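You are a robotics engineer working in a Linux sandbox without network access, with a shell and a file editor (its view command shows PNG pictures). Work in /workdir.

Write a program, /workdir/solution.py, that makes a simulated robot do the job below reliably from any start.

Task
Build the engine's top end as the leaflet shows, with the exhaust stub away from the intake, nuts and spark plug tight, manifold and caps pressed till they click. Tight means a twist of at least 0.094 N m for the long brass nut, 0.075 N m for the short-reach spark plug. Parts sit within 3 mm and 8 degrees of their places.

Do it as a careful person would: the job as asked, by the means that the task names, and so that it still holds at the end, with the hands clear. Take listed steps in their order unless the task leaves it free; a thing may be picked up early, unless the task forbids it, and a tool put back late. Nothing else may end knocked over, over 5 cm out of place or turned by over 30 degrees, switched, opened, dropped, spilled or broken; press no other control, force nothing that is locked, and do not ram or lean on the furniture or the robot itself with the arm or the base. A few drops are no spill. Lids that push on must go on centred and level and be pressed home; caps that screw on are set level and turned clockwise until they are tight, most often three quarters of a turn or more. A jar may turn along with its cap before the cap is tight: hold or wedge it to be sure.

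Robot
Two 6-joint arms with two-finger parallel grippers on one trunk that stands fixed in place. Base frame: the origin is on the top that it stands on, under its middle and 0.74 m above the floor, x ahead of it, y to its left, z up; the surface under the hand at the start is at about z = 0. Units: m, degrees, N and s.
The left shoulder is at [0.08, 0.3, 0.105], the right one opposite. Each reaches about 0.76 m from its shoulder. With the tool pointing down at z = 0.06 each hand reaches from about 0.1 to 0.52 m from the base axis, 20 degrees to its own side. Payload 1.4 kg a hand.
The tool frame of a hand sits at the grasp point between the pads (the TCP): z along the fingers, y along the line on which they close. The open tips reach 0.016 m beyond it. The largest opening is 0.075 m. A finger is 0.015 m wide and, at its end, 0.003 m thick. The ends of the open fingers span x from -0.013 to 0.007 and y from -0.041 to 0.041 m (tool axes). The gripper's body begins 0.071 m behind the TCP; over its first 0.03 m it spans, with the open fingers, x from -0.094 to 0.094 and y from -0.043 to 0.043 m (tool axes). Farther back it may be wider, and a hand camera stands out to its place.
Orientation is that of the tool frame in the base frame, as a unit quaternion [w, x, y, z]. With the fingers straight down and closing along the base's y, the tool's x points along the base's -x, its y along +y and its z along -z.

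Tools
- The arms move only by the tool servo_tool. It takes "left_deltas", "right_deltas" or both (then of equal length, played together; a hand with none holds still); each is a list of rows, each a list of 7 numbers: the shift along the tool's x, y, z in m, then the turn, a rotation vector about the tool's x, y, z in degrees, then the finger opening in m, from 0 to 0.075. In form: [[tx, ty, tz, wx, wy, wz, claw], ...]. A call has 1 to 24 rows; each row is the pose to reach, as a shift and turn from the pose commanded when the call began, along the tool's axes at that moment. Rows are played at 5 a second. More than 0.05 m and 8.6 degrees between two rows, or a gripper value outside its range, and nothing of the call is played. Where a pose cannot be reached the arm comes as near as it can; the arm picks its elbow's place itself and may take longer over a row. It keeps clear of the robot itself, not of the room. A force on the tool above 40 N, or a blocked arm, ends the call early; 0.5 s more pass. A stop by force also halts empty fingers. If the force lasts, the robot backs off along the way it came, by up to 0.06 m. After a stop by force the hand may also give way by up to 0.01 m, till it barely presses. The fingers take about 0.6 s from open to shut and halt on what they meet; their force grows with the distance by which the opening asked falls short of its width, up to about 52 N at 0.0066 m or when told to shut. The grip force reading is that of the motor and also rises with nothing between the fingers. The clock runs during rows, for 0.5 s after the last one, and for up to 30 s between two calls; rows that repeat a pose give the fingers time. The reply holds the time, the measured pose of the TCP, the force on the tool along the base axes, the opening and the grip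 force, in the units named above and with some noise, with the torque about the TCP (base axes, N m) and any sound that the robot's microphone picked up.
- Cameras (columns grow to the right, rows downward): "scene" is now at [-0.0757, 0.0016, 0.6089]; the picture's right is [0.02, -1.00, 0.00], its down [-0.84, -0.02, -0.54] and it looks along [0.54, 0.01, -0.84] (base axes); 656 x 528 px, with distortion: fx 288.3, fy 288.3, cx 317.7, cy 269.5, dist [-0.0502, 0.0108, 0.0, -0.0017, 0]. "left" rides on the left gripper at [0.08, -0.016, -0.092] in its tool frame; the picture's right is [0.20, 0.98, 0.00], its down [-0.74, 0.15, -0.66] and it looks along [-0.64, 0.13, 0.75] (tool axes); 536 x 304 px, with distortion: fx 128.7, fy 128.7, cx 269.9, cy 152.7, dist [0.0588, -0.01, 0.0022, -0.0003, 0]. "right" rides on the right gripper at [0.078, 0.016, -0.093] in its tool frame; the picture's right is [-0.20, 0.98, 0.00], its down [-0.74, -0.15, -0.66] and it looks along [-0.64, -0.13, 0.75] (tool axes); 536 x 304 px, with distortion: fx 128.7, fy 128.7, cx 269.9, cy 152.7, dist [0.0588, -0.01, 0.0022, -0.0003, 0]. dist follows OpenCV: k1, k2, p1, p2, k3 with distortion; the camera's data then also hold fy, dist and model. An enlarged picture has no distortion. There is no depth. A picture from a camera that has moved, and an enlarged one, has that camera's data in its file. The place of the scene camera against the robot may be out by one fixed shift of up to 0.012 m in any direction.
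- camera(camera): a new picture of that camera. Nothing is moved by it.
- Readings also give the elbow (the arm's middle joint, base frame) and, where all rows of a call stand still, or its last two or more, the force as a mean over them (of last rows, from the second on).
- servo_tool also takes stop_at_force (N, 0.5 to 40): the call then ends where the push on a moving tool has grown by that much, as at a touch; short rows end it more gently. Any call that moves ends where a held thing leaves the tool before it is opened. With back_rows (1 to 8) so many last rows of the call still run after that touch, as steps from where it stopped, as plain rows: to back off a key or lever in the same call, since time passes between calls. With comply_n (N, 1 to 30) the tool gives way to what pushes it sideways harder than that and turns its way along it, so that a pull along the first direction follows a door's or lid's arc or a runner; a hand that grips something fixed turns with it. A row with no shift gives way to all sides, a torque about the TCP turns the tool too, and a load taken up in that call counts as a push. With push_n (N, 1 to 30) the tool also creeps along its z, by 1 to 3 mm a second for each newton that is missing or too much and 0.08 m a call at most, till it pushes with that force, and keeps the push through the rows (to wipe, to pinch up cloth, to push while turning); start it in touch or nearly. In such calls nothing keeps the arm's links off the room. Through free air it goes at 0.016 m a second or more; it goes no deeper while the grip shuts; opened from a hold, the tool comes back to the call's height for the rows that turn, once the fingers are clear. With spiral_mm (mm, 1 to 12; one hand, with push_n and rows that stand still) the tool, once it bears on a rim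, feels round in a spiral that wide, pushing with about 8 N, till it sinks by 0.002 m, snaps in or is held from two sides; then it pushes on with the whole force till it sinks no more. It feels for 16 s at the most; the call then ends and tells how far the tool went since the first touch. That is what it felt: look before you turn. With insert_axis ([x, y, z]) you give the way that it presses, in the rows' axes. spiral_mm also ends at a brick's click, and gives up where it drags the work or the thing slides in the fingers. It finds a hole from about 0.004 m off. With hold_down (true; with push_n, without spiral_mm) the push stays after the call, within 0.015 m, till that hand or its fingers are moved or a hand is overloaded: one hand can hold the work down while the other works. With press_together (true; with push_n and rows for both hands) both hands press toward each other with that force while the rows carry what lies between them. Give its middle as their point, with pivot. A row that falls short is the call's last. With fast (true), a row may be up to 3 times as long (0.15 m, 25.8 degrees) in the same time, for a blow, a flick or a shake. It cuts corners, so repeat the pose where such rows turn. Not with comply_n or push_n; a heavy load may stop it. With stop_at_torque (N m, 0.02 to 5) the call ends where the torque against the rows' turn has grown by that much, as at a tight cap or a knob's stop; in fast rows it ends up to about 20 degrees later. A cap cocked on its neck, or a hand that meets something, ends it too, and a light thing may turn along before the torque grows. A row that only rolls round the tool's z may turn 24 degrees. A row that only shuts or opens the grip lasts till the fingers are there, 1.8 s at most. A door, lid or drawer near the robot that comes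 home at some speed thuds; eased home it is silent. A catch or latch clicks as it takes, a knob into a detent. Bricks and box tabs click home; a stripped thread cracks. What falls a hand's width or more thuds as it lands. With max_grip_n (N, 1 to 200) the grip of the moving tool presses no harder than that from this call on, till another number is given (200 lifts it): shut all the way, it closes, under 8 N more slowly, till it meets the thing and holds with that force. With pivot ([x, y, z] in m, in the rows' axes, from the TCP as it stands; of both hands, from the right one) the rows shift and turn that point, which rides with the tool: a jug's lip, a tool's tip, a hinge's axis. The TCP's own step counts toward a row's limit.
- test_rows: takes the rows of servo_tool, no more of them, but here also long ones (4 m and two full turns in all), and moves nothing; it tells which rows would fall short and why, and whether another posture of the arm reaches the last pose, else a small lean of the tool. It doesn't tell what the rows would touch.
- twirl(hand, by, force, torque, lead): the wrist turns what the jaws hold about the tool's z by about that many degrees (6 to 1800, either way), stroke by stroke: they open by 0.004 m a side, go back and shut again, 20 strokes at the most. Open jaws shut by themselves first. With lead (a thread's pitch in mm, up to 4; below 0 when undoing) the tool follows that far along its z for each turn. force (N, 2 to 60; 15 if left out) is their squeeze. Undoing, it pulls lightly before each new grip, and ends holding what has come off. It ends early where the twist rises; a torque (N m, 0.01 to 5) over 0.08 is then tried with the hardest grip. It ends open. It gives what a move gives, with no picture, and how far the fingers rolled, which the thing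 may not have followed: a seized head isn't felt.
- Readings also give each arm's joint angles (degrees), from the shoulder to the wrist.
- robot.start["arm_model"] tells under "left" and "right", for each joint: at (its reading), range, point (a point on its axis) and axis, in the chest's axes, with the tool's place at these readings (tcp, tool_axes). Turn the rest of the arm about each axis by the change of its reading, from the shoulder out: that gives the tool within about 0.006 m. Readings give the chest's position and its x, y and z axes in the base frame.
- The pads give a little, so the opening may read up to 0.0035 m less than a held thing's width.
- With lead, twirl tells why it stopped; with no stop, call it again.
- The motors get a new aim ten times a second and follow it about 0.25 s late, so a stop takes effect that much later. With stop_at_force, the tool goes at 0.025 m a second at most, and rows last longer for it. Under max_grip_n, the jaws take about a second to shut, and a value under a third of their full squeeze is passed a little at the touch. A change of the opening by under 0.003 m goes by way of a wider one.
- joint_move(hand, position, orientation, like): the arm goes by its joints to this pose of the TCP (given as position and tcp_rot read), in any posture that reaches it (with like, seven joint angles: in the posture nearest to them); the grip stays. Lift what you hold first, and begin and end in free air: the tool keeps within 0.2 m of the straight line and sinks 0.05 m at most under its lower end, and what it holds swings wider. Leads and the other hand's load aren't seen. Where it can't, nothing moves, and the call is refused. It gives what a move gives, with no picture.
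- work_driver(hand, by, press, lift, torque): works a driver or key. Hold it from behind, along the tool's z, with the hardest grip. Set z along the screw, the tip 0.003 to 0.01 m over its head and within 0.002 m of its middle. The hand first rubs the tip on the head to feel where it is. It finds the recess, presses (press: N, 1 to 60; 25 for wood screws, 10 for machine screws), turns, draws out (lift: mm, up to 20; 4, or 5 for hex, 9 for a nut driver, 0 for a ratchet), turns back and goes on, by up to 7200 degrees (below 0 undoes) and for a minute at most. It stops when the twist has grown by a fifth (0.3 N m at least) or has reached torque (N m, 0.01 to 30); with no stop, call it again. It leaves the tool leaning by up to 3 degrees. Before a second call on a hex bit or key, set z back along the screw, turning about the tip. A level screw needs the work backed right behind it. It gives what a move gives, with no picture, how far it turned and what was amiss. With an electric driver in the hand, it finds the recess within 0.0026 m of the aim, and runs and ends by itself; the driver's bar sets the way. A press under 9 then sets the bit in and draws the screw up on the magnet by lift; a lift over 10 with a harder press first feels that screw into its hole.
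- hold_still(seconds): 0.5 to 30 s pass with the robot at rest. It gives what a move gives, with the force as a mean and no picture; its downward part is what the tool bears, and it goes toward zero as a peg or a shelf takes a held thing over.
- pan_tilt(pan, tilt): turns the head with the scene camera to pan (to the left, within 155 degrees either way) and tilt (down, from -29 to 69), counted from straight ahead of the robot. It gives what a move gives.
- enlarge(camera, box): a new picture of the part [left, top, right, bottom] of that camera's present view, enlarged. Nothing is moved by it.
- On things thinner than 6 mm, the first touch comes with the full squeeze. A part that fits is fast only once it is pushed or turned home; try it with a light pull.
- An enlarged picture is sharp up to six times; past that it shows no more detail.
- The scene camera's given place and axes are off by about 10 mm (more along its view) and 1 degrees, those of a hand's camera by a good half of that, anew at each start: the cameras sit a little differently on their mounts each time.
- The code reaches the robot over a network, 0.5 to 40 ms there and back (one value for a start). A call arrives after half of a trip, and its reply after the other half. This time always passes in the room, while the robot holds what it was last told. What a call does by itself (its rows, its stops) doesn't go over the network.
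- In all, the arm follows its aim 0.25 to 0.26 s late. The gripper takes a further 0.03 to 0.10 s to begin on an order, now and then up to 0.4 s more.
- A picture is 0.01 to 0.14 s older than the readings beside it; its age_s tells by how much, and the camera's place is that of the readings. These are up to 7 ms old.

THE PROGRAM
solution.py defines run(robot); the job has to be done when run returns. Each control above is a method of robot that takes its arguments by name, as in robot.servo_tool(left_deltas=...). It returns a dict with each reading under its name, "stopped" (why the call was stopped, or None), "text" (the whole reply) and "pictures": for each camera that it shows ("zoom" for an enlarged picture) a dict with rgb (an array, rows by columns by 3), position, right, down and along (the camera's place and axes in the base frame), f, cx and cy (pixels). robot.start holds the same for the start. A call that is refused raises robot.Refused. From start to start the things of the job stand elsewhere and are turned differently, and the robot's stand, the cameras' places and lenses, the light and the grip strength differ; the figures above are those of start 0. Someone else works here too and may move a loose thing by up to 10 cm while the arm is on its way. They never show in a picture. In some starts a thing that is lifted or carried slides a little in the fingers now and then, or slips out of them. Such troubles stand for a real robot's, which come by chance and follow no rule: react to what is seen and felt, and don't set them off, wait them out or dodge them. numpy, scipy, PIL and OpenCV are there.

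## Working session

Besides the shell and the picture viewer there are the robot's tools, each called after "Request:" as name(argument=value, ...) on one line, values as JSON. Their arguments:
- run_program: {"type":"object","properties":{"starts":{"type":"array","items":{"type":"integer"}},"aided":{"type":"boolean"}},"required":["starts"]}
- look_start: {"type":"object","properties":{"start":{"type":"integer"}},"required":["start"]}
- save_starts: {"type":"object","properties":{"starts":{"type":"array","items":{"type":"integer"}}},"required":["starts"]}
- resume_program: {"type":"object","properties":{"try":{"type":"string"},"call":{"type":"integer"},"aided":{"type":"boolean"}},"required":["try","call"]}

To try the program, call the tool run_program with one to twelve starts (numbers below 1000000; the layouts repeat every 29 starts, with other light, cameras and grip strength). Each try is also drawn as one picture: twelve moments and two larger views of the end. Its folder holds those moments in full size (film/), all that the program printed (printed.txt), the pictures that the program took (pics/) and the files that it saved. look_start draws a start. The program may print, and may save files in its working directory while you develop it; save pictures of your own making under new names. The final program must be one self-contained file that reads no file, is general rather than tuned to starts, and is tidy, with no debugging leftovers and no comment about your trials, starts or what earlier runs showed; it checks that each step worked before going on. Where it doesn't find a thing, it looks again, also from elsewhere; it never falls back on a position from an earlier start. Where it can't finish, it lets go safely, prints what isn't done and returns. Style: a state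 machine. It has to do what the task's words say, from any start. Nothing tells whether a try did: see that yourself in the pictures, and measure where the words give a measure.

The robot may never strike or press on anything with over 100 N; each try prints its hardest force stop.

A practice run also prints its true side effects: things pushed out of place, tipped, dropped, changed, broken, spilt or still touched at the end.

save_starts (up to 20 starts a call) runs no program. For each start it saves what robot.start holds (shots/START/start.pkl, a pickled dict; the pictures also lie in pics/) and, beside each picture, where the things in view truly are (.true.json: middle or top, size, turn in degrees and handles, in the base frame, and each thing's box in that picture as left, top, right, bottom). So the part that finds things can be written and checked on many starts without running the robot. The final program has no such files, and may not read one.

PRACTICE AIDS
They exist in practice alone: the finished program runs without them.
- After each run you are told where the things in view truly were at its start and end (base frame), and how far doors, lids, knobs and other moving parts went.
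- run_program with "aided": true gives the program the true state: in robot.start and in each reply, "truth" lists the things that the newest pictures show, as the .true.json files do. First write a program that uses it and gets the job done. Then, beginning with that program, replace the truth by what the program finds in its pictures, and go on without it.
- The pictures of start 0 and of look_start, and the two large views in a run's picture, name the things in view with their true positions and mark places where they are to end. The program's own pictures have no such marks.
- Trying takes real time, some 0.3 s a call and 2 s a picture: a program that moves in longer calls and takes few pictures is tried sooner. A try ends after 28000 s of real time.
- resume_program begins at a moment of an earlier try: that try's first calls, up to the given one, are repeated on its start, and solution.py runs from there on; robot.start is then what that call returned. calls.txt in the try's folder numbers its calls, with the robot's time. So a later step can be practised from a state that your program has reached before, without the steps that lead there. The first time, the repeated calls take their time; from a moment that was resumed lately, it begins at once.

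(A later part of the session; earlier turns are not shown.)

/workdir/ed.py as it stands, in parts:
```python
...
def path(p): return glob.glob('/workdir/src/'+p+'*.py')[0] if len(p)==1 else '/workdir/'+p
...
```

Request:
run_program(starts=[307,308,315,302,310,316,293,327])

```text
start 307: the program ran to its end; ended at 1544 s after 826 calls; force stops 0; side effects: none; picture: runs/040_start307/film.png
truly, at the start (base frame, m): hollow dowel middle [0.317, -0.264, 0.019], turned -15.0 degrees; hollow dowel middle [0.453, -0.249, 0.01], turned -53.0 degrees; green base gasket middle [0.266, 0.234, 0.018], turned -92.0 degrees; finned cylinder middle [0.02, 0.122, 0.028], turned -40.0 degrees; copper head gasket middle [0.266, 0.333, 0.018], turned -96.0 degrees; cylinder head middle [0.412, 0.474, 0.012], turned 71.0 degrees; thick head washer middle [0.345, 0.357, 0.019], turned -90.0 degrees; thick head washer middle [0.345, 0.309, 0.019], turned -90.0 degrees; thick head washer middle [0.329, 0.249, 0.011], turned -94.0 degrees; thick head washer middle [0.331, 0.198, 0.011], turned -89.0 degrees; reed valve middle [0.342, -0.194, 0.027], turned -51.0 degrees; long brass nut middle [0.227, -0.099, 0.009], turned 0.0 degrees; long brass nut middle [0.365, -0.107, 0.009], turned 48.0 degrees; long brass nut middle [0.391, -0.053, 0.007], turned -97.0 degrees; long brass nut middle [0.255, -0.175, 0.018], turned -56.0 degrees; short-reach spark plug middle [0.489, -0.324, 0.034], turned -11.0 degrees
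truly, at the end (base frame, m): green base gasket middle [0.31, 0.055, 0.085], turned -90.0 degrees; finned cylinder middle [0.31, 0.062, 0.113], turned -91.0 degrees; copper head gasket middle [0.31, 0.055, 0.142], turned 89.0 degrees; cylinder head middle [0.31, 0.055, 0.154], turned -90.0 degrees; thick head washer middle [0.33, 0.029, 0.168], turned 118.0 degrees; thick head washer middle [0.291, 0.081, 0.168], turned 135.0 degrees; thick head washer middle [0.331, 0.081, 0.168], turned -148.0 degrees; thick head washer middle [0.29, 0.03, 0.168], turned -112.0 degrees; long brass nut middle [0.33, 0.029, 0.178], turned 23.0 degrees; long brass nut middle [0.29, 0.081, 0.178], turned 22.0 degrees; long brass nut middle [0.29, 0.029, 0.178], turned 134.0 degrees; long brass nut middle [0.33, 0.081, 0.178], turned 2.0 degrees; short-reach spark plug middle [0.31, 0.055, 0.188], turned 27.0 degrees; orange suppressor cap middle [0.31, 0.055, 0.206], turned -140.0 degrees; intake manifold middle [0.31, -0.027, 0.091], turned -117.0 degrees; red dust cap middle [0.31, -0.027, 0.105], turned -173.0 degrees
Setback in SCREW with 5 parts to go: stopped in row 9 (right hand): the held thing left the tool; the commanded pose is now the measured one
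All parts are fitted.

start 308: the program ran to its end; ended at 1541 s after 831 calls; force stops 0; side effects: none; picture: runs/040_start308/film.png
truly, at the start (base frame, m): hollow dowel middle [0.434, -0.299, 0.01], turned -85.0 degrees; hollow dowel middle [0.148, -0.292, 0.01], turned -168.0 degrees; green base gasket middle [0.268, 0.14, 0.018], turned -88.0 degrees; finned cylinder middle [0.456, 0.009, 0.028], turned -41.0 degrees; copper head gasket middle [0.269, 0.236, 0.018], turned -93.0 degrees; cylinder head middle [0.51, 0.335, 0.012], turned -146.0 degrees; thick head washer middle [0.331, 0.258, 0.011], turned -91.0 degrees; thick head washer middle [0.345, 0.225, 0.019], turned -91.0 degrees; thick head washer middle [0.329, 0.157, 0.011], turned -91.0 degrees; thick head washer middle [0.331, 0.122, 0.011], turned -89.0 degrees; reed valve middle [0.459, -0.091, 0.018], turned -87.0 degrees; long brass nut middle [0.506, -0.132, 0.009], turned -21.0 degrees; long brass nut middle [0.489, -0.189, 0.009], turned -49.0 degrees; long brass nut middle [0.413, -0.123, 0.009], turned 5.0 degrees; long brass nut middle [0.446, -0.214, 0.009], turned -103.0 degrees; short-reach spark plug middle [0.268, -0.09, 0.042], turned 53.0 degrees
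truly, at the end (base frame, m): finned cylinder middle [0.31, -0.038, 0.113], turned -90.0 degrees; copper head gasket middle [0.31, -0.045, 0.142], turned -89.0 degrees; cylinder head middle [0.31, -0.046, 0.154], turned 90.0 degrees; thick head washer middle [0.33, -0.02, 0.168], turned -110.0 degrees; thick head washer middle [0.33, -0.071, 0.168], turned -46.0 degrees; thick head washer middle [0.291, -0.019, 0.168], turned -115.0 degrees; thick head washer middle [0.29, -0.071, 0.168], turned -70.0 degrees; long brass nut middle [0.29, -0.071, 0.178], turned -9.0 degrees; long brass nut middle [0.33, -0.019, 0.178], turned -68.0 degrees; long brass nut middle [0.33, -0.071, 0.178], turned -19.0 degrees; long brass nut middle [0.29, -0.019, 0.178], turned -63.0 degrees; short-reach spark plug middle [0.31, -0.046, 0.188], turned -105.0 degrees; orange suppressor cap middle [0.31, -0.046, 0.206], turned 174.0 degrees; intake manifold middle [0.31, -0.127, 0.091], turned 74.0 degrees; red dust cap middle [0.31, -0.127, 0.105], turned -137.0 degrees; sprocket drum middle [0.39, 0.56, 0.024], turned -90.0 degrees
All parts are fitted.

start 315: the program ran to its end; ended at 1466 s after 838 calls; force stops 0; side effects: none; picture: runs/040_start315/film.png
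truly, at the start (base frame, m): hollow dowel middle [0.501, -0.358, 0.01], turned -11.0 degrees; hollow dowel middle [0.245, -0.217, 0.019], turned 126.0 degrees; green base gasket middle [0.257, 0.18, 0.018], turned -90.0 degrees; finned cylinder middle [0.431, 0.201, 0.028], turned 107.0 degrees; copper head gasket middle [0.287, 0.286, 0.018], turned -95.0 degrees; cylinder head middle [0.433, 0.069, 0.012], turned 141.0 degrees; thick head washer middle [0.345, 0.307, 0.019], turned -90.0 degrees; thick head washer middle [0.345, 0.259, 0.019], turned -90.0 degrees; thick head washer middle [0.345, 0.211, 0.019], turned -90.0 degrees; thick head washer middle [0.345, 0.163, 0.019], turned -90.0 degrees; reed valve middle [0.36, -0.135, 0.011], turned 167.0 degrees; long brass nut middle [0.268, -0.256, 0.018], turned 35.0 degrees; long brass nut middle [0.436, -0.211, 0.009], turned 154.0 degrees; long brass nut middle [0.251, -0.402, 0.007], turned 177.0 degrees; long brass nut middle [0.161, -0.328, 0.009], turned 153.0 degrees; short-reach spark plug middle [0.189, -0.229, 0.034], turned -111.0 degrees
truly, at the end (base frame, m): green base gasket middle [0.31, 0.005, 0.085], turned -90.0 degrees; finned cylinder middle [0.311, 0.012, 0.113], turned -90.0 degrees; copper head gasket middle [0.31, 0.005, 0.142], turned 90.0 degrees; cylinder head middle [0.31, 0.005, 0.154], turned 89.0 degrees; thick head washer middle [0.29, -0.021, 0.168], turned 174.0 degrees; thick head washer middle [0.33, 0.031, 0.168], turned -45.0 degrees; thick head washer middle [0.291, 0.031, 0.168], turned -48.0 degrees; thick head washer middle [0.33, -0.021, 0.168], turned -32.0 degrees; long brass nut middle [0.29, 0.031, 0.178], turned 9.0 degrees; long brass nut middle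 [0.33, -0.021, 0.178], turned 179.0 degrees; long brass nut middle [0.29, -0.021, 0.178], turned -84.0 degrees; long brass nut middle [0.33, 0.031, 0.178], turned -100.0 degrees; short-reach spark plug middle [0.31, 0.005, 0.188], turned -45.0 degrees; orange suppressor cap middle [0.31, 0.005, 0.206], turned 176.0 degrees; intake manifold middle [0.31, -0.077, 0.091], turned -70.0 degrees; red dust cap middle [0.31, -0.077, 0.105], turned -92.0 degrees
All parts are fitted.

start 302: the program ran to its end; ended at 2478 s after 1186 calls; force stops 0; side effects: none; picture: runs/040_start302/film.png
truly, at the start (base frame, m): hollow dowel middle [0.244, -0.181, 0.019], turned 146.0 degrees; hollow dowel middle [0.409, -0.199, 0.004], turned -96.0 degrees; green base gasket middle [0.26, 0.236, 0.018], turned -89.0 degrees; finned cylinder middle [0.458, 0.22, 0.028], turned -72.0 degrees; copper head gasket middle [0.274, 0.333, 0.018], turned -94.0 degrees; cylinder head middle [0.269, 0.484, 0.012], turned -102.0 degrees; thick head washer middle [0.346, 0.362, 0.019], turned -91.0 degrees; thick head washer middle [0.345, 0.309, 0.019], turned -90.0 degrees; thick head washer middle [0.316, 0.251, 0.011], turned -86.0 degrees; thick head washer middle [0.345, 0.213, 0.019], turned -90.0 degrees; reed valve middle [0.071, -0.096, 0.018], turned 14.0 degrees; long brass nut middle [0.501, -0.014, 0.009], turned 133.0 degrees; long brass nut middle [0.421, -0.026, 0.009], turned -72.0 degrees; long brass nut middle [0.399, 0.07, 0.009], turned -72.0 degrees; long brass nut middle [0.13, 0.01, 0.009], turned -114.0 degrees; short-reach spark plug middle [0.335, -0.26, 0.043], turned 43.0 degrees
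truly, at the end (base frame, m): green base gasket middle [0.309, 0.056, 0.085], turned -91.0 degrees; finned cylinder middle [0.31, 0.063, 0.113], turned -90.0 degrees; copper head gasket middle [0.31, 0.056, 0.142], turned 90.0 degrees; cylinder head middle [0.31, 0.055, 0.154], turned 89.0 degrees; thick head washer middle [0.33, 0.081, 0.168], turned 149.0 degrees; thick head washer middle [0.29, 0.082, 0.168], turned -30.0 degrees; thick head washer middle [0.29, 0.029, 0.168], turned -114.0 degrees; thick head washer middle [0.33, 0.029, 0.168], turned -44.0 degrees; long brass nut middle [0.33, 0.081, 0.178], turned 80.0 degrees; long brass nut middle [0.29, 0.081, 0.178], turned -160.0 degrees; long brass nut middle [0.29, 0.029, 0.178], turned -40.0 degrees; long brass nut middle [0.33, 0.029, 0.178], turned -92.0 degrees; short-reach spark plug middle [0.31, 0.055, 0.188], turned 149.0 degrees; orange suppressor cap middle [0.31, 0.055, 0.206], turned -109.0 degrees; intake manifold middle [0.31, -0.027, 0.091], turned 36.0 degrees; red dust cap middle [0.31, -0.027, 0.105], turned 94.0 degrees
Setback in OFFER with 3 parts to go: stopped in row 10 (right hand): the held thing left the tool; the commanded pose is now the measured one
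Setback in APPROACH with 3 parts to go: the part isn't where it was seen
Setback in APPROACH with 3 parts to go: the part isn't where it was seen
Setback in APPROACH with 2 parts to go: the part isn't where it was seen
All parts are fitted.

start 310: the program ran to its end; ended at 1613 s after 848 calls; force stops 0; side effects: none; picture: runs/040_start310/film.png
truly, at the start (base frame, m): hollow dowel middle [0.32, -0.417, 0.01], turned 175.0 degrees; hollow dowel middle [0.179, -0.056, 0.01], turned 134.0 degrees; green base gasket middle [0.257, 0.23, 0.018], turned -90.0 degrees; finned cylinder middle [0.436, 0.046, 0.028], turned -126.0 degrees; copper head gasket middle [0.288, 0.327, 0.016], turned -97.0 degrees; cylinder head middle [0.433, 0.317, 0.012], turned -118.0 degrees; thick head washer middle [0.345, 0.357, 0.019], turned -90.0 degrees; thick head washer middle [0.345, 0.309, 0.019], turned -90.0 degrees; thick head washer middle [0.329, 0.249, 0.011], turned -91.0 degrees; thick head washer middle [0.333, 0.213, 0.011], turned -92.0 degrees; reed valve middle [0.455, -0.096, 0.018], turned 76.0 degrees; long brass nut middle [0.312, 0.113, 0.017], turned 34.0 degrees; long brass nut middle [0.339, -0.273, 0.018], turned -162.0 degrees; long brass nut middle [0.449, -0.175, 0.009], turned -122.0 degrees; long brass nut middle [0.476, -0.287, 0.009], turned 69.0 degrees; short-reach spark plug middle [0.37, -0.326, 0.043], turned 154.0 degrees
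truly, at the end (base frame, m): hollow dowel middle [0.33, 0.029, 0.089], turned -37.0 degrees; green base gasket middle [0.309, 0.056, 0.085], turned -89.0 degrees; finned cylinder middle [0.31, 0.062, 0.113], turned -89.0 degrees; copper head gasket middle [0.309, 0.055, 0.142], turned -90.0 degrees; cylinder head middle [0.31, 0.055, 0.154], turned 89.0 degrees; thick head washer middle [0.29, 0.081, 0.168], turned 138.0 degrees; thick head washer middle [0.33, 0.03, 0.168], turned 120.0 degrees; thick head washer middle [0.33, 0.081, 0.168], turned -56.0 degrees; thick head washer middle [0.29, 0.03, 0.168], turned -138.0 degrees; long brass nut middle [0.33, 0.029, 0.178], turned 86.0 degrees; long brass nut middle [0.29, 0.029, 0.178], turned 122.0 degrees; long brass nut middle [0.29, 0.081, 0.178], turned -111.0 degrees; long brass nut middle [0.33, 0.081, 0.178], turned 125.0 degrees; short-reach spark plug middle [0.31, 0.055, 0.188], turned -90.0 degrees; orange suppressor cap middle [0.31, 0.055, 0.206], turned 84.0 degrees; intake manifold middle [0.31, -0.027, 0.091], turned -48.0 degrees
Setback in APPROACH with 16 parts to go: the part isn't where it was seen
All parts are fitted.

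start 316: the program ran to its end; ended at 1515 s after 835 calls; force stops 0; side effects: none; picture: runs/040_start316/film.png
truly, at the start (base frame, m): hollow dowel middle [0.345, -0.253, 0.019], turned 140.0 degrees; hollow dowel middle [0.094, -0.126, 0.01], turned 90.0 degrees; green base gasket middle [0.27, 0.234, 0.018], turned -85.0 degrees; finned cylinder middle [0.416, 0.317, 0.028], turned 101.0 degrees; copper head gasket middle [0.263, 0.339, 0.018], turned -88.0 degrees; cylinder head middle [0.447, -0.041, 0.012], turned -168.0 degrees; thick head washer middle [0.33, 0.345, 0.011], turned -89.0 degrees; thick head washer middle [0.345, 0.309, 0.019], turned -90.0 degrees; thick head washer middle [0.345, 0.261, 0.019], turned -90.0 degrees; thick head washer middle [0.345, 0.213, 0.019], turned -90.0 degrees; reed valve middle [0.177, -0.129, 0.018], turned -94.0 degrees; long brass nut middle [0.215, -0.007, 0.009], turned -79.0 degrees; long brass nut middle [0.427, -0.144, 0.009], turned -176.0 degrees; long brass nut middle [0.347, -0.047, 0.017], turned 118.0 degrees; long brass nut middle [0.518, -0.301, 0.009], turned 110.0 degrees; short-reach spark plug middle [0.417, -0.389, 0.034], turned -93.0 degrees
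truly, at the end (base frame, m): green base gasket middle [0.31, 0.055, 0.085], turned -90.0 degrees; finned cylinder middle [0.31, 0.062, 0.113], turned -90.0 degrees; copper head gasket middle [0.31, 0.054, 0.142], turned 90.0 degrees; cylinder head middle [0.31, 0.055, 0.154], turned 90.0 degrees; thick head washer middle [0.29, 0.029, 0.168], turned -161.0 degrees; thick head washer middle [0.331, 0.081, 0.168], turned -47.0 degrees; thick head washer middle [0.29, 0.081, 0.168], turned -49.0 degrees; thick head washer middle [0.33, 0.028, 0.168], turned -46.0 degrees; long brass nut middle [0.33, 0.029, 0.178], turned -84.0 degrees; long brass nut middle [0.29, 0.081, 0.178], turned -174.0 degrees; long brass nut middle [0.29, 0.029, 0.178], turned -95.0 degrees; long brass nut middle [0.33, 0.081, 0.178], turned 126.0 degrees; short-reach spark plug middle [0.31, 0.055, 0.188], turned -33.0 degrees; orange suppressor cap middle [0.31, 0.055, 0.206], turned -1.0 degrees; intake manifold middle [0.31, -0.027, 0.091], turned -45.0 degrees; red dust cap middle [0.31, -0.027, 0.105], turned 152.0 degrees
Setback in APPROACH with 6 parts to go: the part isn't where it was seen
All parts are fitted.

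start 293: the program ran to its end; ended at 1555 s after 849 calls; force stops 1, the hardest at 40 N; side effects: none; picture: runs/040_start293/film.png
truly, at the start (base frame, m): hollow dowel middle [0.42, -0.215, 0.01], turned -136.0 degrees; hollow dowel middle [0.335, -0.146, 0.019], turned 105.0 degrees; green base gasket middle [0.257, 0.28, 0.018], turned -90.0 degrees; finned cylinder middle [0.437, 0.494, 0.028], turned 109.0 degrees; copper head gasket middle [0.258, 0.39, 0.018], turned -90.0 degrees; cylinder head middle [0.421, 0.178, 0.012], turned 53.0 degrees; thick head washer middle [0.346, 0.407, 0.019], turned -91.0 degrees; thick head washer middle [0.315, 0.36, 0.011], turned -91.0 degrees; thick head washer middle [0.316, 0.327, 0.011], turned -89.0 degrees; thick head washer middle [0.33, 0.289, 0.011], turned -88.0 degrees; reed valve middle [0.23, -0.053, 0.011], turned -179.0 degrees; long brass nut middle [0.464, -0.26, 0.009], turned -158.0 degrees; long brass nut middle [0.091, -0.158, 0.009], turned 13.0 degrees; long brass nut middle [0.184, 0.187, 0.009], turned -110.0 degrees; short-reach spark plug middle [0.412, -0.081, 0.034], turned -69.0 degrees; orange suppressor cap middle [0.087, -0.079, 0.022], turned 60.0 degrees
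truly, at the end (base frame, m): green base gasket middle [0.311, 0.105, 0.085], turned -90.0 degrees; finned cylinder middle [0.311, 0.113, 0.113], turned -91.0 degrees; copper head gasket middle [0.31, 0.106, 0.142], turned -90.0 degrees; cylinder head middle [0.31, 0.106, 0.154], turned 90.0 degrees; thick head washer middle [0.33, 0.08, 0.168], turned 149.0 degrees; thick head washer middle [0.33, 0.132, 0.168], turned -143.0 degrees; thick head washer middle [0.29, 0.131, 0.168], turned -144.0 degrees; thick head washer middle [0.29, 0.08, 0.168], turned -137.0 degrees; long brass nut middle [0.29, 0.131, 0.178], turned -161.0 degrees; long brass nut middle [0.33, 0.131, 0.178], turned 99.0 degrees; long brass nut middle [0.29, 0.079, 0.178], turned 9.0 degrees; long brass nut middle [0.33, 0.079, 0.178], turned 172.0 degrees; short-reach spark plug middle [0.31, 0.106, 0.188], turned -3.0 degrees; orange suppressor cap middle [0.31, 0.105, 0.207], turned 137.0 degrees; intake manifold middle [0.31, 0.023, 0.091], turned -118.0 degrees; red dust cap middle [0.31, 0.023, 0.105], turned -3.0 degrees
Setback in OFFER with 14 parts to go: stopped in row 8 (left hand): the held thing left the tool; the commanded pose is now the measured one
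Setback in APPROACH with 14 parts to go: stopped in row 19 (right hand): the force on the tool passed its limit at 40 N (the readings are from after the stop); the commanded pose is now the measured one
All parts are fitted.

start 327: the program ran to its end; ended at 1287 s after 679 calls; force stops 0; side effects: te washer1 on the floor; picture: runs/040_start327/film.png
truly, at the start (base frame, m): hollow dowel middle [0.498, -0.169, 0.01], turned 168.0 degrees; hollow dowel middle [0.294, -0.332, 0.019], turned -117.0 degrees; green base gasket middle [0.257, 0.137, 0.018], turned -92.0 degrees; finned cylinder middle [0.44, 0.123, 0.028], turned 163.0 degrees; copper head gasket middle [0.258, 0.24, 0.018], turned -90.0 degrees; cylinder head middle [0.09, 0.13, 0.012], turned -120.0 degrees; thick head washer middle [0.331, 0.268, 0.011], turned -86.0 degrees; thick head washer middle [0.33, 0.198, 0.011], turned -84.0 degrees; thick head washer middle [0.311, 0.15, 0.011], turned -87.0 degrees; thick head washer middle [0.345, 0.113, 0.019], turned -90.0 degrees; reed valve middle [0.268, -0.486, 0.018], turned -77.0 degrees; long brass nut middle [0.408, -0.064, 0.009], turned 30.0 degrees; long brass nut middle [0.629, -0.369, 0.009], turned 75.0 degrees; long brass nut middle [0.449, -0.307, 0.009], turned 19.0 degrees; long brass nut middle [0.22, -0.16, 0.009], turned 141.0 degrees; short-reach spark plug middle [0.488, -0.341, 0.034], turned -173.0 degrees
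truly, at the end (base frame, m): hollow dowel middle [0.29, -0.019, 0.089], turned -129.0 degrees; finned cylinder middle [0.311, -0.037, 0.113], turned -90.0 degrees; copper head gasket middle [0.31, -0.045, 0.142], turned -90.0 degrees; cylinder head middle [0.31, -0.044, 0.154], turned -90.0 degrees; thick head washer middle [0.33, -0.018, 0.168], turned -151.0 degrees; thick head washer middle [-0.79, -0.339, -0.733], turned -23.0 degrees; thick head washer middle [0.29, -0.018, 0.168], turned -129.0 degrees; thick head washer middle [0.331, -0.071, 0.168], turned -44.0 degrees; reed valve middle [0.268, -0.486, 0.018], turned -77.0 degrees; long brass nut middle [0.408, -0.064, 0.009], turned 30.0 degrees; long brass nut middle [0.629, -0.369, 0.009], turned 75.0 degrees; long brass nut middle [0.449, -0.307, 0.009], turned 19.0 degrees; long brass nut middle [0.22, -0.16, 0.009], turned 141.0 degrees; short-reach spark plug middle [0.488, -0.341, 0.034], turned -173.0 degrees; orange suppressor cap middle [0.426, -0.134, 0.022], turned -144.0 degrees; intake manifold middle [0.117, -0.157, 0.017], turned 143.0 degrees
Setback in OFFER with 10 parts to go: the part doesn't show in the fingers
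Setback in OFFER with 10 parts to go: the part doesn't show in the fingers
Setback in ALIGN with 10 parts to go: stopped in row 1 (left hand): the held thing left the tool; the commanded pose is now the measured one
Setback in APPROACH with 10 parts to go: the part isn't where it was seen
Setback in TAKE with 10 parts to go: the fingers missed the part
Setback in APPROACH with 10 parts to go: the part isn't where it was seen
Not fitted: washer, nut, nut, nut, nut, spark plug, suppressor cap, reed valve, manifold, red cap
In the way: the part doesn't show in the fingers; stopped in row 1 (left hand): the held thing left the tool; the commanded pose is now the measured one; the part isn't where it was seen; there is no way to grip the part; the part is nowhere to be seen; the fingers missed the part
```

```bash
cd /workdir && nproc && ls -la --time-style=full-iso runs/040_start*/film.png runs/038_start*/film.png && cat runs/040_start327/printed.txt && grep -n -i -E "left the tool|thud|sound|click" runs/040_start327/calls.txt | cut -c1-260 | tail -20; tail -5 runs/040_start327/calls.txt | cut -c1-200; ls runs/040_start327/pics | wc -l
```

```text
2
-rw-r--r-- 1 agent agent 1409311 1970-01-01 00:00:00.000000000 +0000 runs/038_start290/film.png
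-rw-r--r-- 1 agent agent 1445790 1970-01-01 00:00:00.000000000 +0000 runs/038_start291/film.png
-rw-r--r-- 1 agent agent 1519349 1970-01-01 00:00:00.000000000 +0000 runs/038_start292/film.png
-rw-r--r-- 1 agent agent 1513830 1970-01-01 00:00:00.000000000 +0000 runs/038_start294/film.png
-rw-r--r-- 1 agent agent 1472084 1970-01-01 00:00:00.000000000 +0000 runs/038_start295/film.png
-rw-r--r-- 1 agent agent 1474763 1970-01-01 00:00:00.000000000 +0000 runs/038_start298/film.png
-rw-r--r-- 1 agent agent 1490068 1970-01-01 00:00:00.000000000 +0000 runs/038_start303/film.png
-rw-r--r-- 1 agent agent 1489040 1970-01-01 00:00:00.000000000 +0000 runs/038_start306/film.png
-rw-r--r-- 1 agent agent 1503311 1970-01-01 00:00:00.000000000 +0000 runs/040_start293/film.png
-rw-r--r-- 1 agent agent 1391112 1970-01-01 00:00:00.000000000 +0000 runs/040_start302/film.png
-rw-r--r-- 1 agent agent 1517522 1970-01-01 00:00:00.000000000 +0000 runs/040_start307/film.png
-rw-r--r-- 1 agent agent 1488290 1970-01-01 00:00:00.000000000 +0000 runs/040_start308/film.png
-rw-r--r-- 1 agent agent 1417829 1970-01-01 00:00:00.000000000 +0000 runs/040_start310/film.png
-rw-r--r-- 1 agent agent 1435970 1970-01-01 00:00:00.000000000 +0000 runs/040_start315/film.png
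-rw-r--r-- 1 agent agent 1414999 1970-01-01 00:00:00.000000000 +0000 runs/040_start316/film.png
-rw-r--r-- 1 agent agent 1535721 1970-01-01 00:00:00.000000000 +0000 runs/040_start327/film.png
Setback in OFFER with 10 parts to go: the part doesn't show in the fingers
Setback in OFFER with 10 parts to go: the part doesn't show in the fingers
Setback in ALIGN with 10 parts to go: stopped in row 1 (left hand): the held thing left the tool; the commanded pose is now the measured one
Setback in APPROACH with 10 parts to go: the part isn't where it was seen
Setback in TAKE with 10 parts to go: the fingers missed the part
Setback in APPROACH with 10 parts to go: the part isn't where it was seen
Not fitted: washer, nut, nut, nut, nut, spark plug, suppressor cap, reed valve, manifold, red cap
In the way: the part doesn't show in the fingers; stopped in row 1 (left hand): the held thing left the tool; the commanded pose is now the measured one; the part isn't where it was seen; there is no way to grip the part; the part is nowhere to be seen; the fingers missed the part
675 1280.9 s servo_tool
676 1280.9 s enlarge
677 1283.3 s servo_tool
678 1283.3 s enlarge
679 1287.3 s servo_tool
576
```

View /workdir/runs/040_start327/film.png

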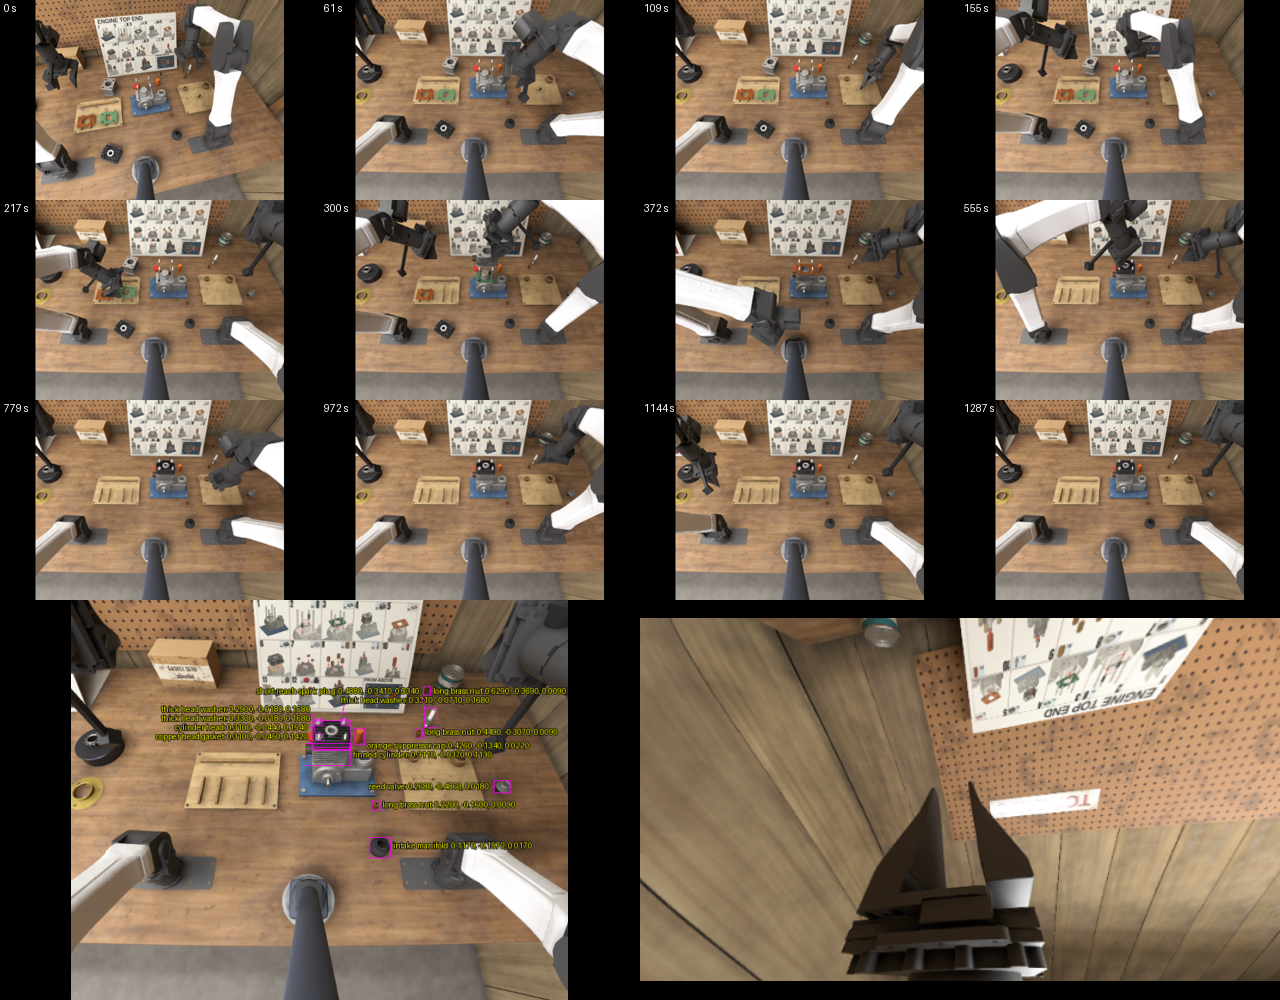

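```bash
cd /workdir && awk '$2>=520 && $2<=760' runs/040_start327/calls.txt | awk '{printf "%s:%s:%s ", $1,$2,substr($4,1,5)} END{print ""}'; ls runs/040_start327/pics | grep png | awk -F_ '$1>=290 && $1<=440' | tr '\n' ' '; echo; ls runs/040_start327/pics | head -8; grep -n "doesn't show in the fingers" solution.py
```

```text
332:526.6:servo 333:526.7:enlar 334:534.7:servo 335:535.5:servo 336:536.4:servo 337:537.3:servo 338:538.4:servo 339:539.8:servo 340:540.5:servo 341:543.2:servo 342:543.3:enlar 343:543.4:enlar 344:543.5:enlar 345:543.5:enlar 346:545.5:servo 347:546.2:servo 348:547.0:servo 349:548.3:servo 350:553.7:servo 351:554.6:servo 352:555.6:servo 353:556.5:servo 354:557.5:servo 355:558.8:servo 356:559.8:servo 357:559.8:enlar 358:559.9:enlar 359:560.0:enlar 360:585.9:servo 361:585.9:enlar 362:590.6:servo 363:590.7:enlar 364:592.1:servo 365:592.9:servo 366:593.6:servo 367:594.8:servo 368:596.9:servo 369:598.1:servo 370:617.2:servo 371:617.2:enlar 372:623.6:servo 373:624.5:servo 374:625.3:servo 375:626.4:servo 376:628.0:servo 377:628.7:servo 378:631.8:servo 379:631.8:enlar 380:631.9:enlar 381:632.0:enlar 382:632.0:enlar 383:634.1:servo 384:634.9:servo 385:635.7:servo 386:637.0:servo 387:642.4:servo 388:643.3:servo 389:644.3:servo 390:645.2:servo 391:646.0:servo 392:647.5:servo 393:648.5:servo 394:648.5:enlar 395:648.6:enlar 396:648.7:enlar 397:662.9:servo 398:662.9:enlar 399:667.4:servo 400:667.4:enlar 401:668.8:servo 402:669.5:servo 403:670.3:servo 404:671.4:servo 405:673.6:servo 406:674.7:servo 407:680.9:servo 408:680.9:enlar 409:685.8:servo 410:686.5:servo 411:687.3:servo 412:688.2:servo 413:689.0:servo 414:690.1:servo 415:691.7:servo 416:692.4:servo 417:696.2:servo 418:696.2:enlar 419:696.3:enlar 420:696.4:enlar 421:696.4:enlar 422:699.6:enlar 423:699.7:enlar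 424:699.7:enlar 425:702.5:enlar 426:702.6:enlar 427:702.6:enlar 428:706.3:servo 429:707.0:joint 430:708.0:servo 431:711.5:servo 432:714.5:servo 433:714.5:enlar 434:714.6:enlar 435:714.6:enlar 436:714.7:enlar 437:714.8:enlar 438:714.8:enlar 439:714.9:enlar 440:714.9:enlar 441:715.0:enlar 442:715.0:enlar 443:715.1:enlar 444:715.1:enlar 445:725.5:servo 446:725.5:enlar 447:725.6:enlar 448:725.7:enlar 449:733.0:servo 450:737.2:servo 451:737.2:enlar 452:737.3:enlar 453:737.4:enlar 454:744.4:servo 455:748.2:servo 456:748.3:enlar 457:748.4:enlar 458:753.6:servo 459:753.6:enlar 460:753.7:enlar 461:753.8:enlar 
291_zoom.png 301_zoom.png 310_zoom.png 318_zoom.png 319_zoom.png 321_zoom.png 322_zoom.png 323_zoom.png 335_zoom.png 336_zoom.png 337_zoom.png 341_zoom.png 349_zoom.png 350_zoom.png 352_zoom.png 353_zoom.png 354_zoom.png 366_zoom.png 367_zoom.png 368_zoom.png 371_zoom.png 380_zoom.png 381_zoom.png 382_zoom.png 383_zoom.png 396_zoom.png 397_zoom.png 398_zoom.png 401_zoom.png 403_zoom.png 412_zoom.png 420_zoom.png 421_zoom.png 422_zoom.png 423_zoom.png 435_zoom.png 436_zoom.png 437_zoom.png 440_zoom.png 
000_left.json
000_left.png
000_right.json
000_right.png
000_scene.json
000_scene.png
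003_zoom.json
003_zoom.png
2109:        raise Setback("the part doesn't show in the fingers")
```

```bash
cd /workdir && n=$(grep -n "doesn't show in the fingers" solution.py | head -1 | cut -d: -f1); sed -n "$((n-75)),$((n+25))p" solution.py
```

```text
            lens, tool = copy.copy(rig.lenses[arm.hand]), arm.frames(q)[-1]
            lens.T, lens.near = tool @ arm.mount, [(fingers(0), tool)]
            worth = 1.6 - np.linalg.norm(spots - lens.eye, axis=1) / farthest
            if worth @ in_sight(lens, spots, [], farthest) > 0.7 * max((each[0] for each in found), default=0):
                seen = in_sight(lens, spots, bodies, farthest)
                found.append((worth @ seen, arm, q, seen))
    return [each[1:] for each in sorted(found, key=lambda each: -each[0]) if each[0] > 0]


def look_out(rig, spots):
    """Takes a hand's camera to where it shows many of the spots. Gives its pictures and which spots are dealt with."""
    for arm, q, seen in vantages(rig, spots)[:4]:
        try:
            arm.other.park()
            arm.travel(q, claw=0)
        except Setback:
            continue
        wanted, views = spots[seen], []
        while len(wanted):
            ways = unit(wanted - arm.camera_pose()[:3, 3])
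            middle = (ways @ ways.T > 0.93).sum(1).argmax()
            views.append(arm.look(wanted[middle], 300))
            anchor(rig.world, views[-1], arm.camera_pose)
            wanted = wanted[~in_sight(views[-1], wanted, []) & (ways @ ways[middle] < 0.99)]
        return views, seen
    return [], np.ones(len(spots), bool)


# ---------------------------------------------------------------- handling a part

def zoom_for(kind):
    return min(520.0, 12000 / kind.radius)


def coil(radius, count):
    """Level steps along a spiral that widens to a radius."""
    return [radius * ((k + 1) / count) ** 0.7 * turn(2, 54 * k)[:2, 0] for k in range(count)]


def in_fingers(views, arm, swings, stray):
    """How well the pictures, the last from the hand's own camera, show the held part between the pads, and its pose.
    It may have swung about the pads by one of the angles and slid by up to stray."""
    def best(guesses, reach):
        found = [match(views, kind, guess, spread, others, reach, slack=slack) for guess in guesses]
        return max(((score * between_pads(kind, inv(tool) @ T), T) for score, T in found), key=lambda each: each[0])

    kind, tool, others = arm.held.kind, arm.tool, arm.world.bodies()
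    slack = (0.5, 0.5, 5), (1, 1, 3), (0.05, 0.05, 0.9)
    T, spread = tool @ arm.grip, spread_in(tool, (2, 0.25, 2, 0.4, 4, 0.4))
    guesses = [tool @ shift(z=11) @ turn(1, swing) @ shift(z=-11) @ arm.grip for swing in swings]
    guesses = [T, follow(views[-1], kind, guesses, spread, others, stray, views[-1].T[:3, 2])[1]]
    guesses += [shift(*depth * unit(apply(T, kind.middle) - views[-1].eye)) @ guesses[1] for depth in (-9, -4, 4, 9)]
    spins = range(0, kind.period, 15) if kind.facets < kind.period <= 180 else [0]
    spread = spread + spread_in(T, (0, 0, 0, 0, 0, 8 if len(spins) > 1 else 0))
    T = best(guesses, 7)[1]
    return best([T @ turn(2, spin) for spin in spins], 5)


def between_pads(kind, grip):
    """Whether the fingers can hold a part that has this pose in the tool's frame."""
    return abs(apply(grip, kind.middle)[1]) < 2 + 0.06 * kind.radius and bite(apply(grip, kind.skin)) > -2


def inspect(arm):
    """Measures how the held part sits in the fingers. Gives its pose in the tool's frame."""
    world, kind = arm.world, arm.held.kind
    middle = apply(arm.tool @ arm.grip, kind.middle)
    views = arm.rig.onlookers(arm, middle - (0, 0, 15), kind.radius + 20)
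    views.append(arm.look(middle - (0, 0, 8), zoom_for(kind)))
    anchor(world, views[-1], arm.camera_pose)
    score, T = in_fingers(views, arm, (0, -8, 8, -18, 18), 8)
    if score < 0.45:
        wider = [in_fingers(views, arm, range(first, first + 30, 6), 16) for first in range(-72, 72, 30)]
        score, T = max([(score, T)] + [each for each in wider if each[0] > max(score + 0.1, 0.42)], key=lambda each: each[0])
    if score < TRACE:
        raise Setback("the part doesn't show in the fingers")
    return inv(arm.tool) @ facing_right(views, kind, T, world.bodies(), 10)


def height_on_guide(world, views, part, seat, entry):
    """How well the pictures show the part over its seat, and how high."""
    kind, others, heights = part.kind, world.bodies(but=part), np.arange(0, entry + 3, 1.5)
    rough = np.zeros(len(heights))
    for (k, height), view in itertools.product(enumerate(heights), views):
        T, small = shift(z=height) @ seat, view.halved(1 if kind.radius > 30 else 0)
        points, along = outline(kind.shape, T, view.eye, others + view.near, 120)
        if len(points):
            rough[k] += len(points) * peak(small.slide(*small.trace(inv(view.T) @ T, points, along), 2))[0]
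    spread = (1, 1, 2, 3, 3, 2) if kind.height < 4 else (0.5, 0.5, 2, 1, 1, 10 if kind.period == 60 else 2)
    found = []
    for height, spin in itertools.product({0, *heights[np.argsort(rough)[-3:]]}, (0, 20, 40) if kind.period == 60 else [0]):
        score, T = match(views, kind, shift(z=height) @ seat @ turn(2, spin), spread, others, 6)
        score *= max(likeness(view, kind, T, others + view.near) for view in views)
        found.append((score - 0.04 * max(0.0, norm(gap(seat, T)[:2]) - 1.2), T))
    score, T = max(found, key=lambda each: each[0])
    return score, T[2, 3] - seat[2, 3]


def height_if_cocked(world, views, part, seat, entry):
    """How well the pictures show the part sitting askew over its seat, and how high."""
    kind, others, found = part.kind, world.bodies(but=part), [(0.0, 0.0)]
```

```bash
cd /workdir && python3 - <<'E'
from PIL import Image, ImageDraw
import glob,os
fs=sorted(glob.glob('runs/040_start327/pics/*_zoom.png'))
fs=[f for f in fs if 240<=int(os.path.basename(f)[:3])<=462]
W=180;n=10
im=Image.new('RGB',(W*n,130*((len(fs)+n-1)//n)))
for i,f in enumerate(fs):
    a=Image.open(f).convert('RGB'); a.thumbnail((W,130)); im.paste(a,((i%n)*W,(i//n)*130)); ImageDraw.Draw(im).text(((i%n)*W+2,(i//n)*130+2),os.path.basename(f)[:3],fill=(255,255,0))
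im.save('/tmp/m327.png'); print(len(fs))
E
```

```text
59
```

View /tmp/m327.png

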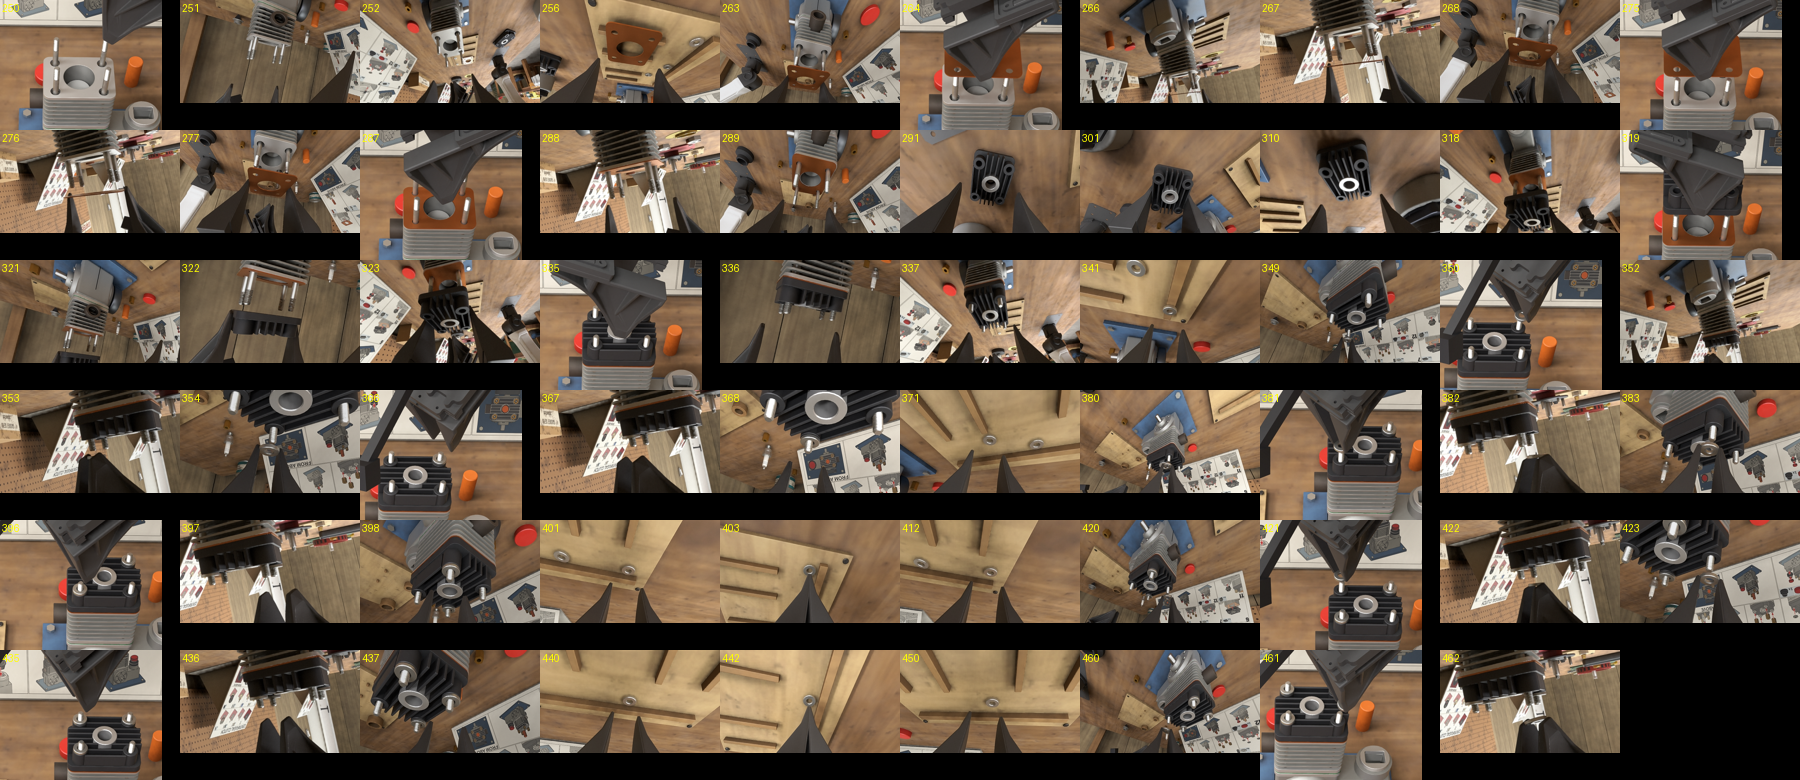

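```bash
cd /workdir && python3 - <<'E'
from PIL import Image, ImageDraw
import glob,os
fs=sorted(glob.glob('runs/040_start327/pics/*_zoom.png'))
fs=[f for f in fs if 450<=int(os.path.basename(f)[:3])<=600][:70]
W=200;n=10
im=Image.new('RGB',(W*n,140*((len(fs)+n-1)//n)))
for i,f in enumerate(fs):
    a=Image.open(f).convert('RGB'); a.thumbnail((W,140)); im.paste(a,((i%n)*W,(i//n)*140)); ImageDraw.Draw(im).text(((i%n)*W+2,(i//n)*140+2),os.path.basename(f)[:3],fill=(255,255,0))
im.save('/tmp/m327b.png'); print(len(fs))
fs=fs[1:11]
im=Image.new('RGB',(400*5,320*2))
for i,f in enumerate(fs):
    a=Image.open(f).convert('RGB'); a.thumbnail((400,320)); im.paste(a,((i%5)*400,(i//5)*320)); ImageDraw.Draw(im).text(((i%5)*400+2,(i//5)*320+2),os.path.basename(f)[:3],fill=(255,255,0))
im.save('/tmp/m327c.png')
E
n=$(grep -n "def offer" solution.py | head -1 | cut -d: -f1); sed -n "$n,$((n+50))p" solution.py; n=$(grep -n "def recover" solution.py | head -1 | cut -d: -f1); sed -n "$n,$((n+45))p" solution.py
```

```text
70
    def offer(self):
        arm = self.arm
        self.offers += 1
        if self.offers > 6 or not self.place():
            self.setbacks.append("the part can't be fitted as it is held")
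            return State.SET_DOWN
        if norm(gap(arm.tool, self.fitter.hover)) > 12:
            arm.travel(arm.told(self.fitter.hover))
            anchor(self.world, arm.look(self.step.seat[:3, 3] * (1, 1, 0.7), 220), arm.camera_pose)
        if not self.gripping:
            raise Setback("the part has slipped")
        arm.grip = inspect(arm)
        return State.ALIGN if self.place() and norm(gap(arm.tool, self.fitter.hover)) < 20 else State.OFFER

    def align(self):
        self.arm.settle(self.fitter.tool(self.step.entry + 3), 0.7, 1.5, 3)
        self.rig.heard.clear()
        self.fast = False
        return State.ENTER

    def onward(self, state):
        """That state if the part is on its guide; else the part is lifted to be offered again."""
        if self.guided:
            return state
        self.arm.move(self.fitter.hover, 10)
        return State.OFFER

    def enter(self):
        fitter, thread = self.fitter, self.step.thread
        self.guided = fitter.enter(min(3.2 + 0.6 * self.offers, 5.5))
        self.guided = self.guided and (not thread or fitter.engage())
        return self.onward(State.SCREW if thread else State.SLIDE)

    def slide(self):
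        release = self.fitter.placing.release
        height = self.fitter.lower(release - (0.5 if release else 4), 1.1 * release + 1.5)
        caught = self.step.kind is BASE_GASKET and tilt_of(self.arm.tool @ inspect(self.arm)) > 8
        self.guided = self.fast = height < max(self.step.safe, 1.1 * release + 2) and not caught
        return self.onward(State.RELEASE)

    def screw(self):
        if not self.fitter.firm:
            return State.RELEASE
        self.fitter.run_down(min(self.fitter.offset[2] + 1.5, self.step.thread.depth))
        return State.TIGHTEN

    def tighten(self):
        self.fast = any(self.fitter.tighten() for _ in range(6))
        return State.RELEASE

    def press(self):
    def recover(self):
        arm = self.arm
        if self.world.leaflet is None:
            return State.WAKE
        if arm and arm.held and self.guided:
            return State.RELEASE
        if arm and arm.held and "left the tool" in self.setbacks[-1]:
            arm.jaws(0)
        if arm and arm.held and arm.opening < 1:
            arm.held = None
        if arm and room(arm, arm.q, self.world.solids(), arm.opening, arm.carried) < 8:
            if not arm.held:
                arm.play([arm.q] * 3, [max(arm.opening + 6, self.grasp.opening if self.grasp else 0)] * 3)
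            higher = raised(arm, arm.q, 30)
            arm.play(arm.rows([arm.q, arm.q if higher is None else higher], 10))
        if arm and arm.other.watching and "reach" in self.setbacks[-1]:
            arm.other.park()
        if arm and arm.held:
            return State.SET_DOWN if self.stage or not self.gripping or self.offers > 2 else State.OFFER
        if self.guided:
            return State.CHECK
        return State.CHOOSE if self.world.complete and self.calibrated else State.SURVEY

    def finish(self):
        """Lets go, clears the hands and tells what isn't done."""
        endings = [self.recover] if self.setbacks else []
        endings += [lambda: self.arm and self.arm.held and (self.release if self.guided else self.set_down)()]
        for ending in endings + [arm.park for arm in self.rig.arms if self.world.leaflet is not None]:
            try:
                ending()
            except Exception as setback:
                print("While stopping:", setback)
        if self.todo:
            print("Not fitted:", ", ".join(step.kind.name for step in self.todo))
            print("In the way:", "; ".join(dict.fromkeys(self.setbacks)))
        else:
            print("All parts are fitted.")
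        return State.DONE


def run(robot):
    Builder(robot).work(State.WAKE)
```

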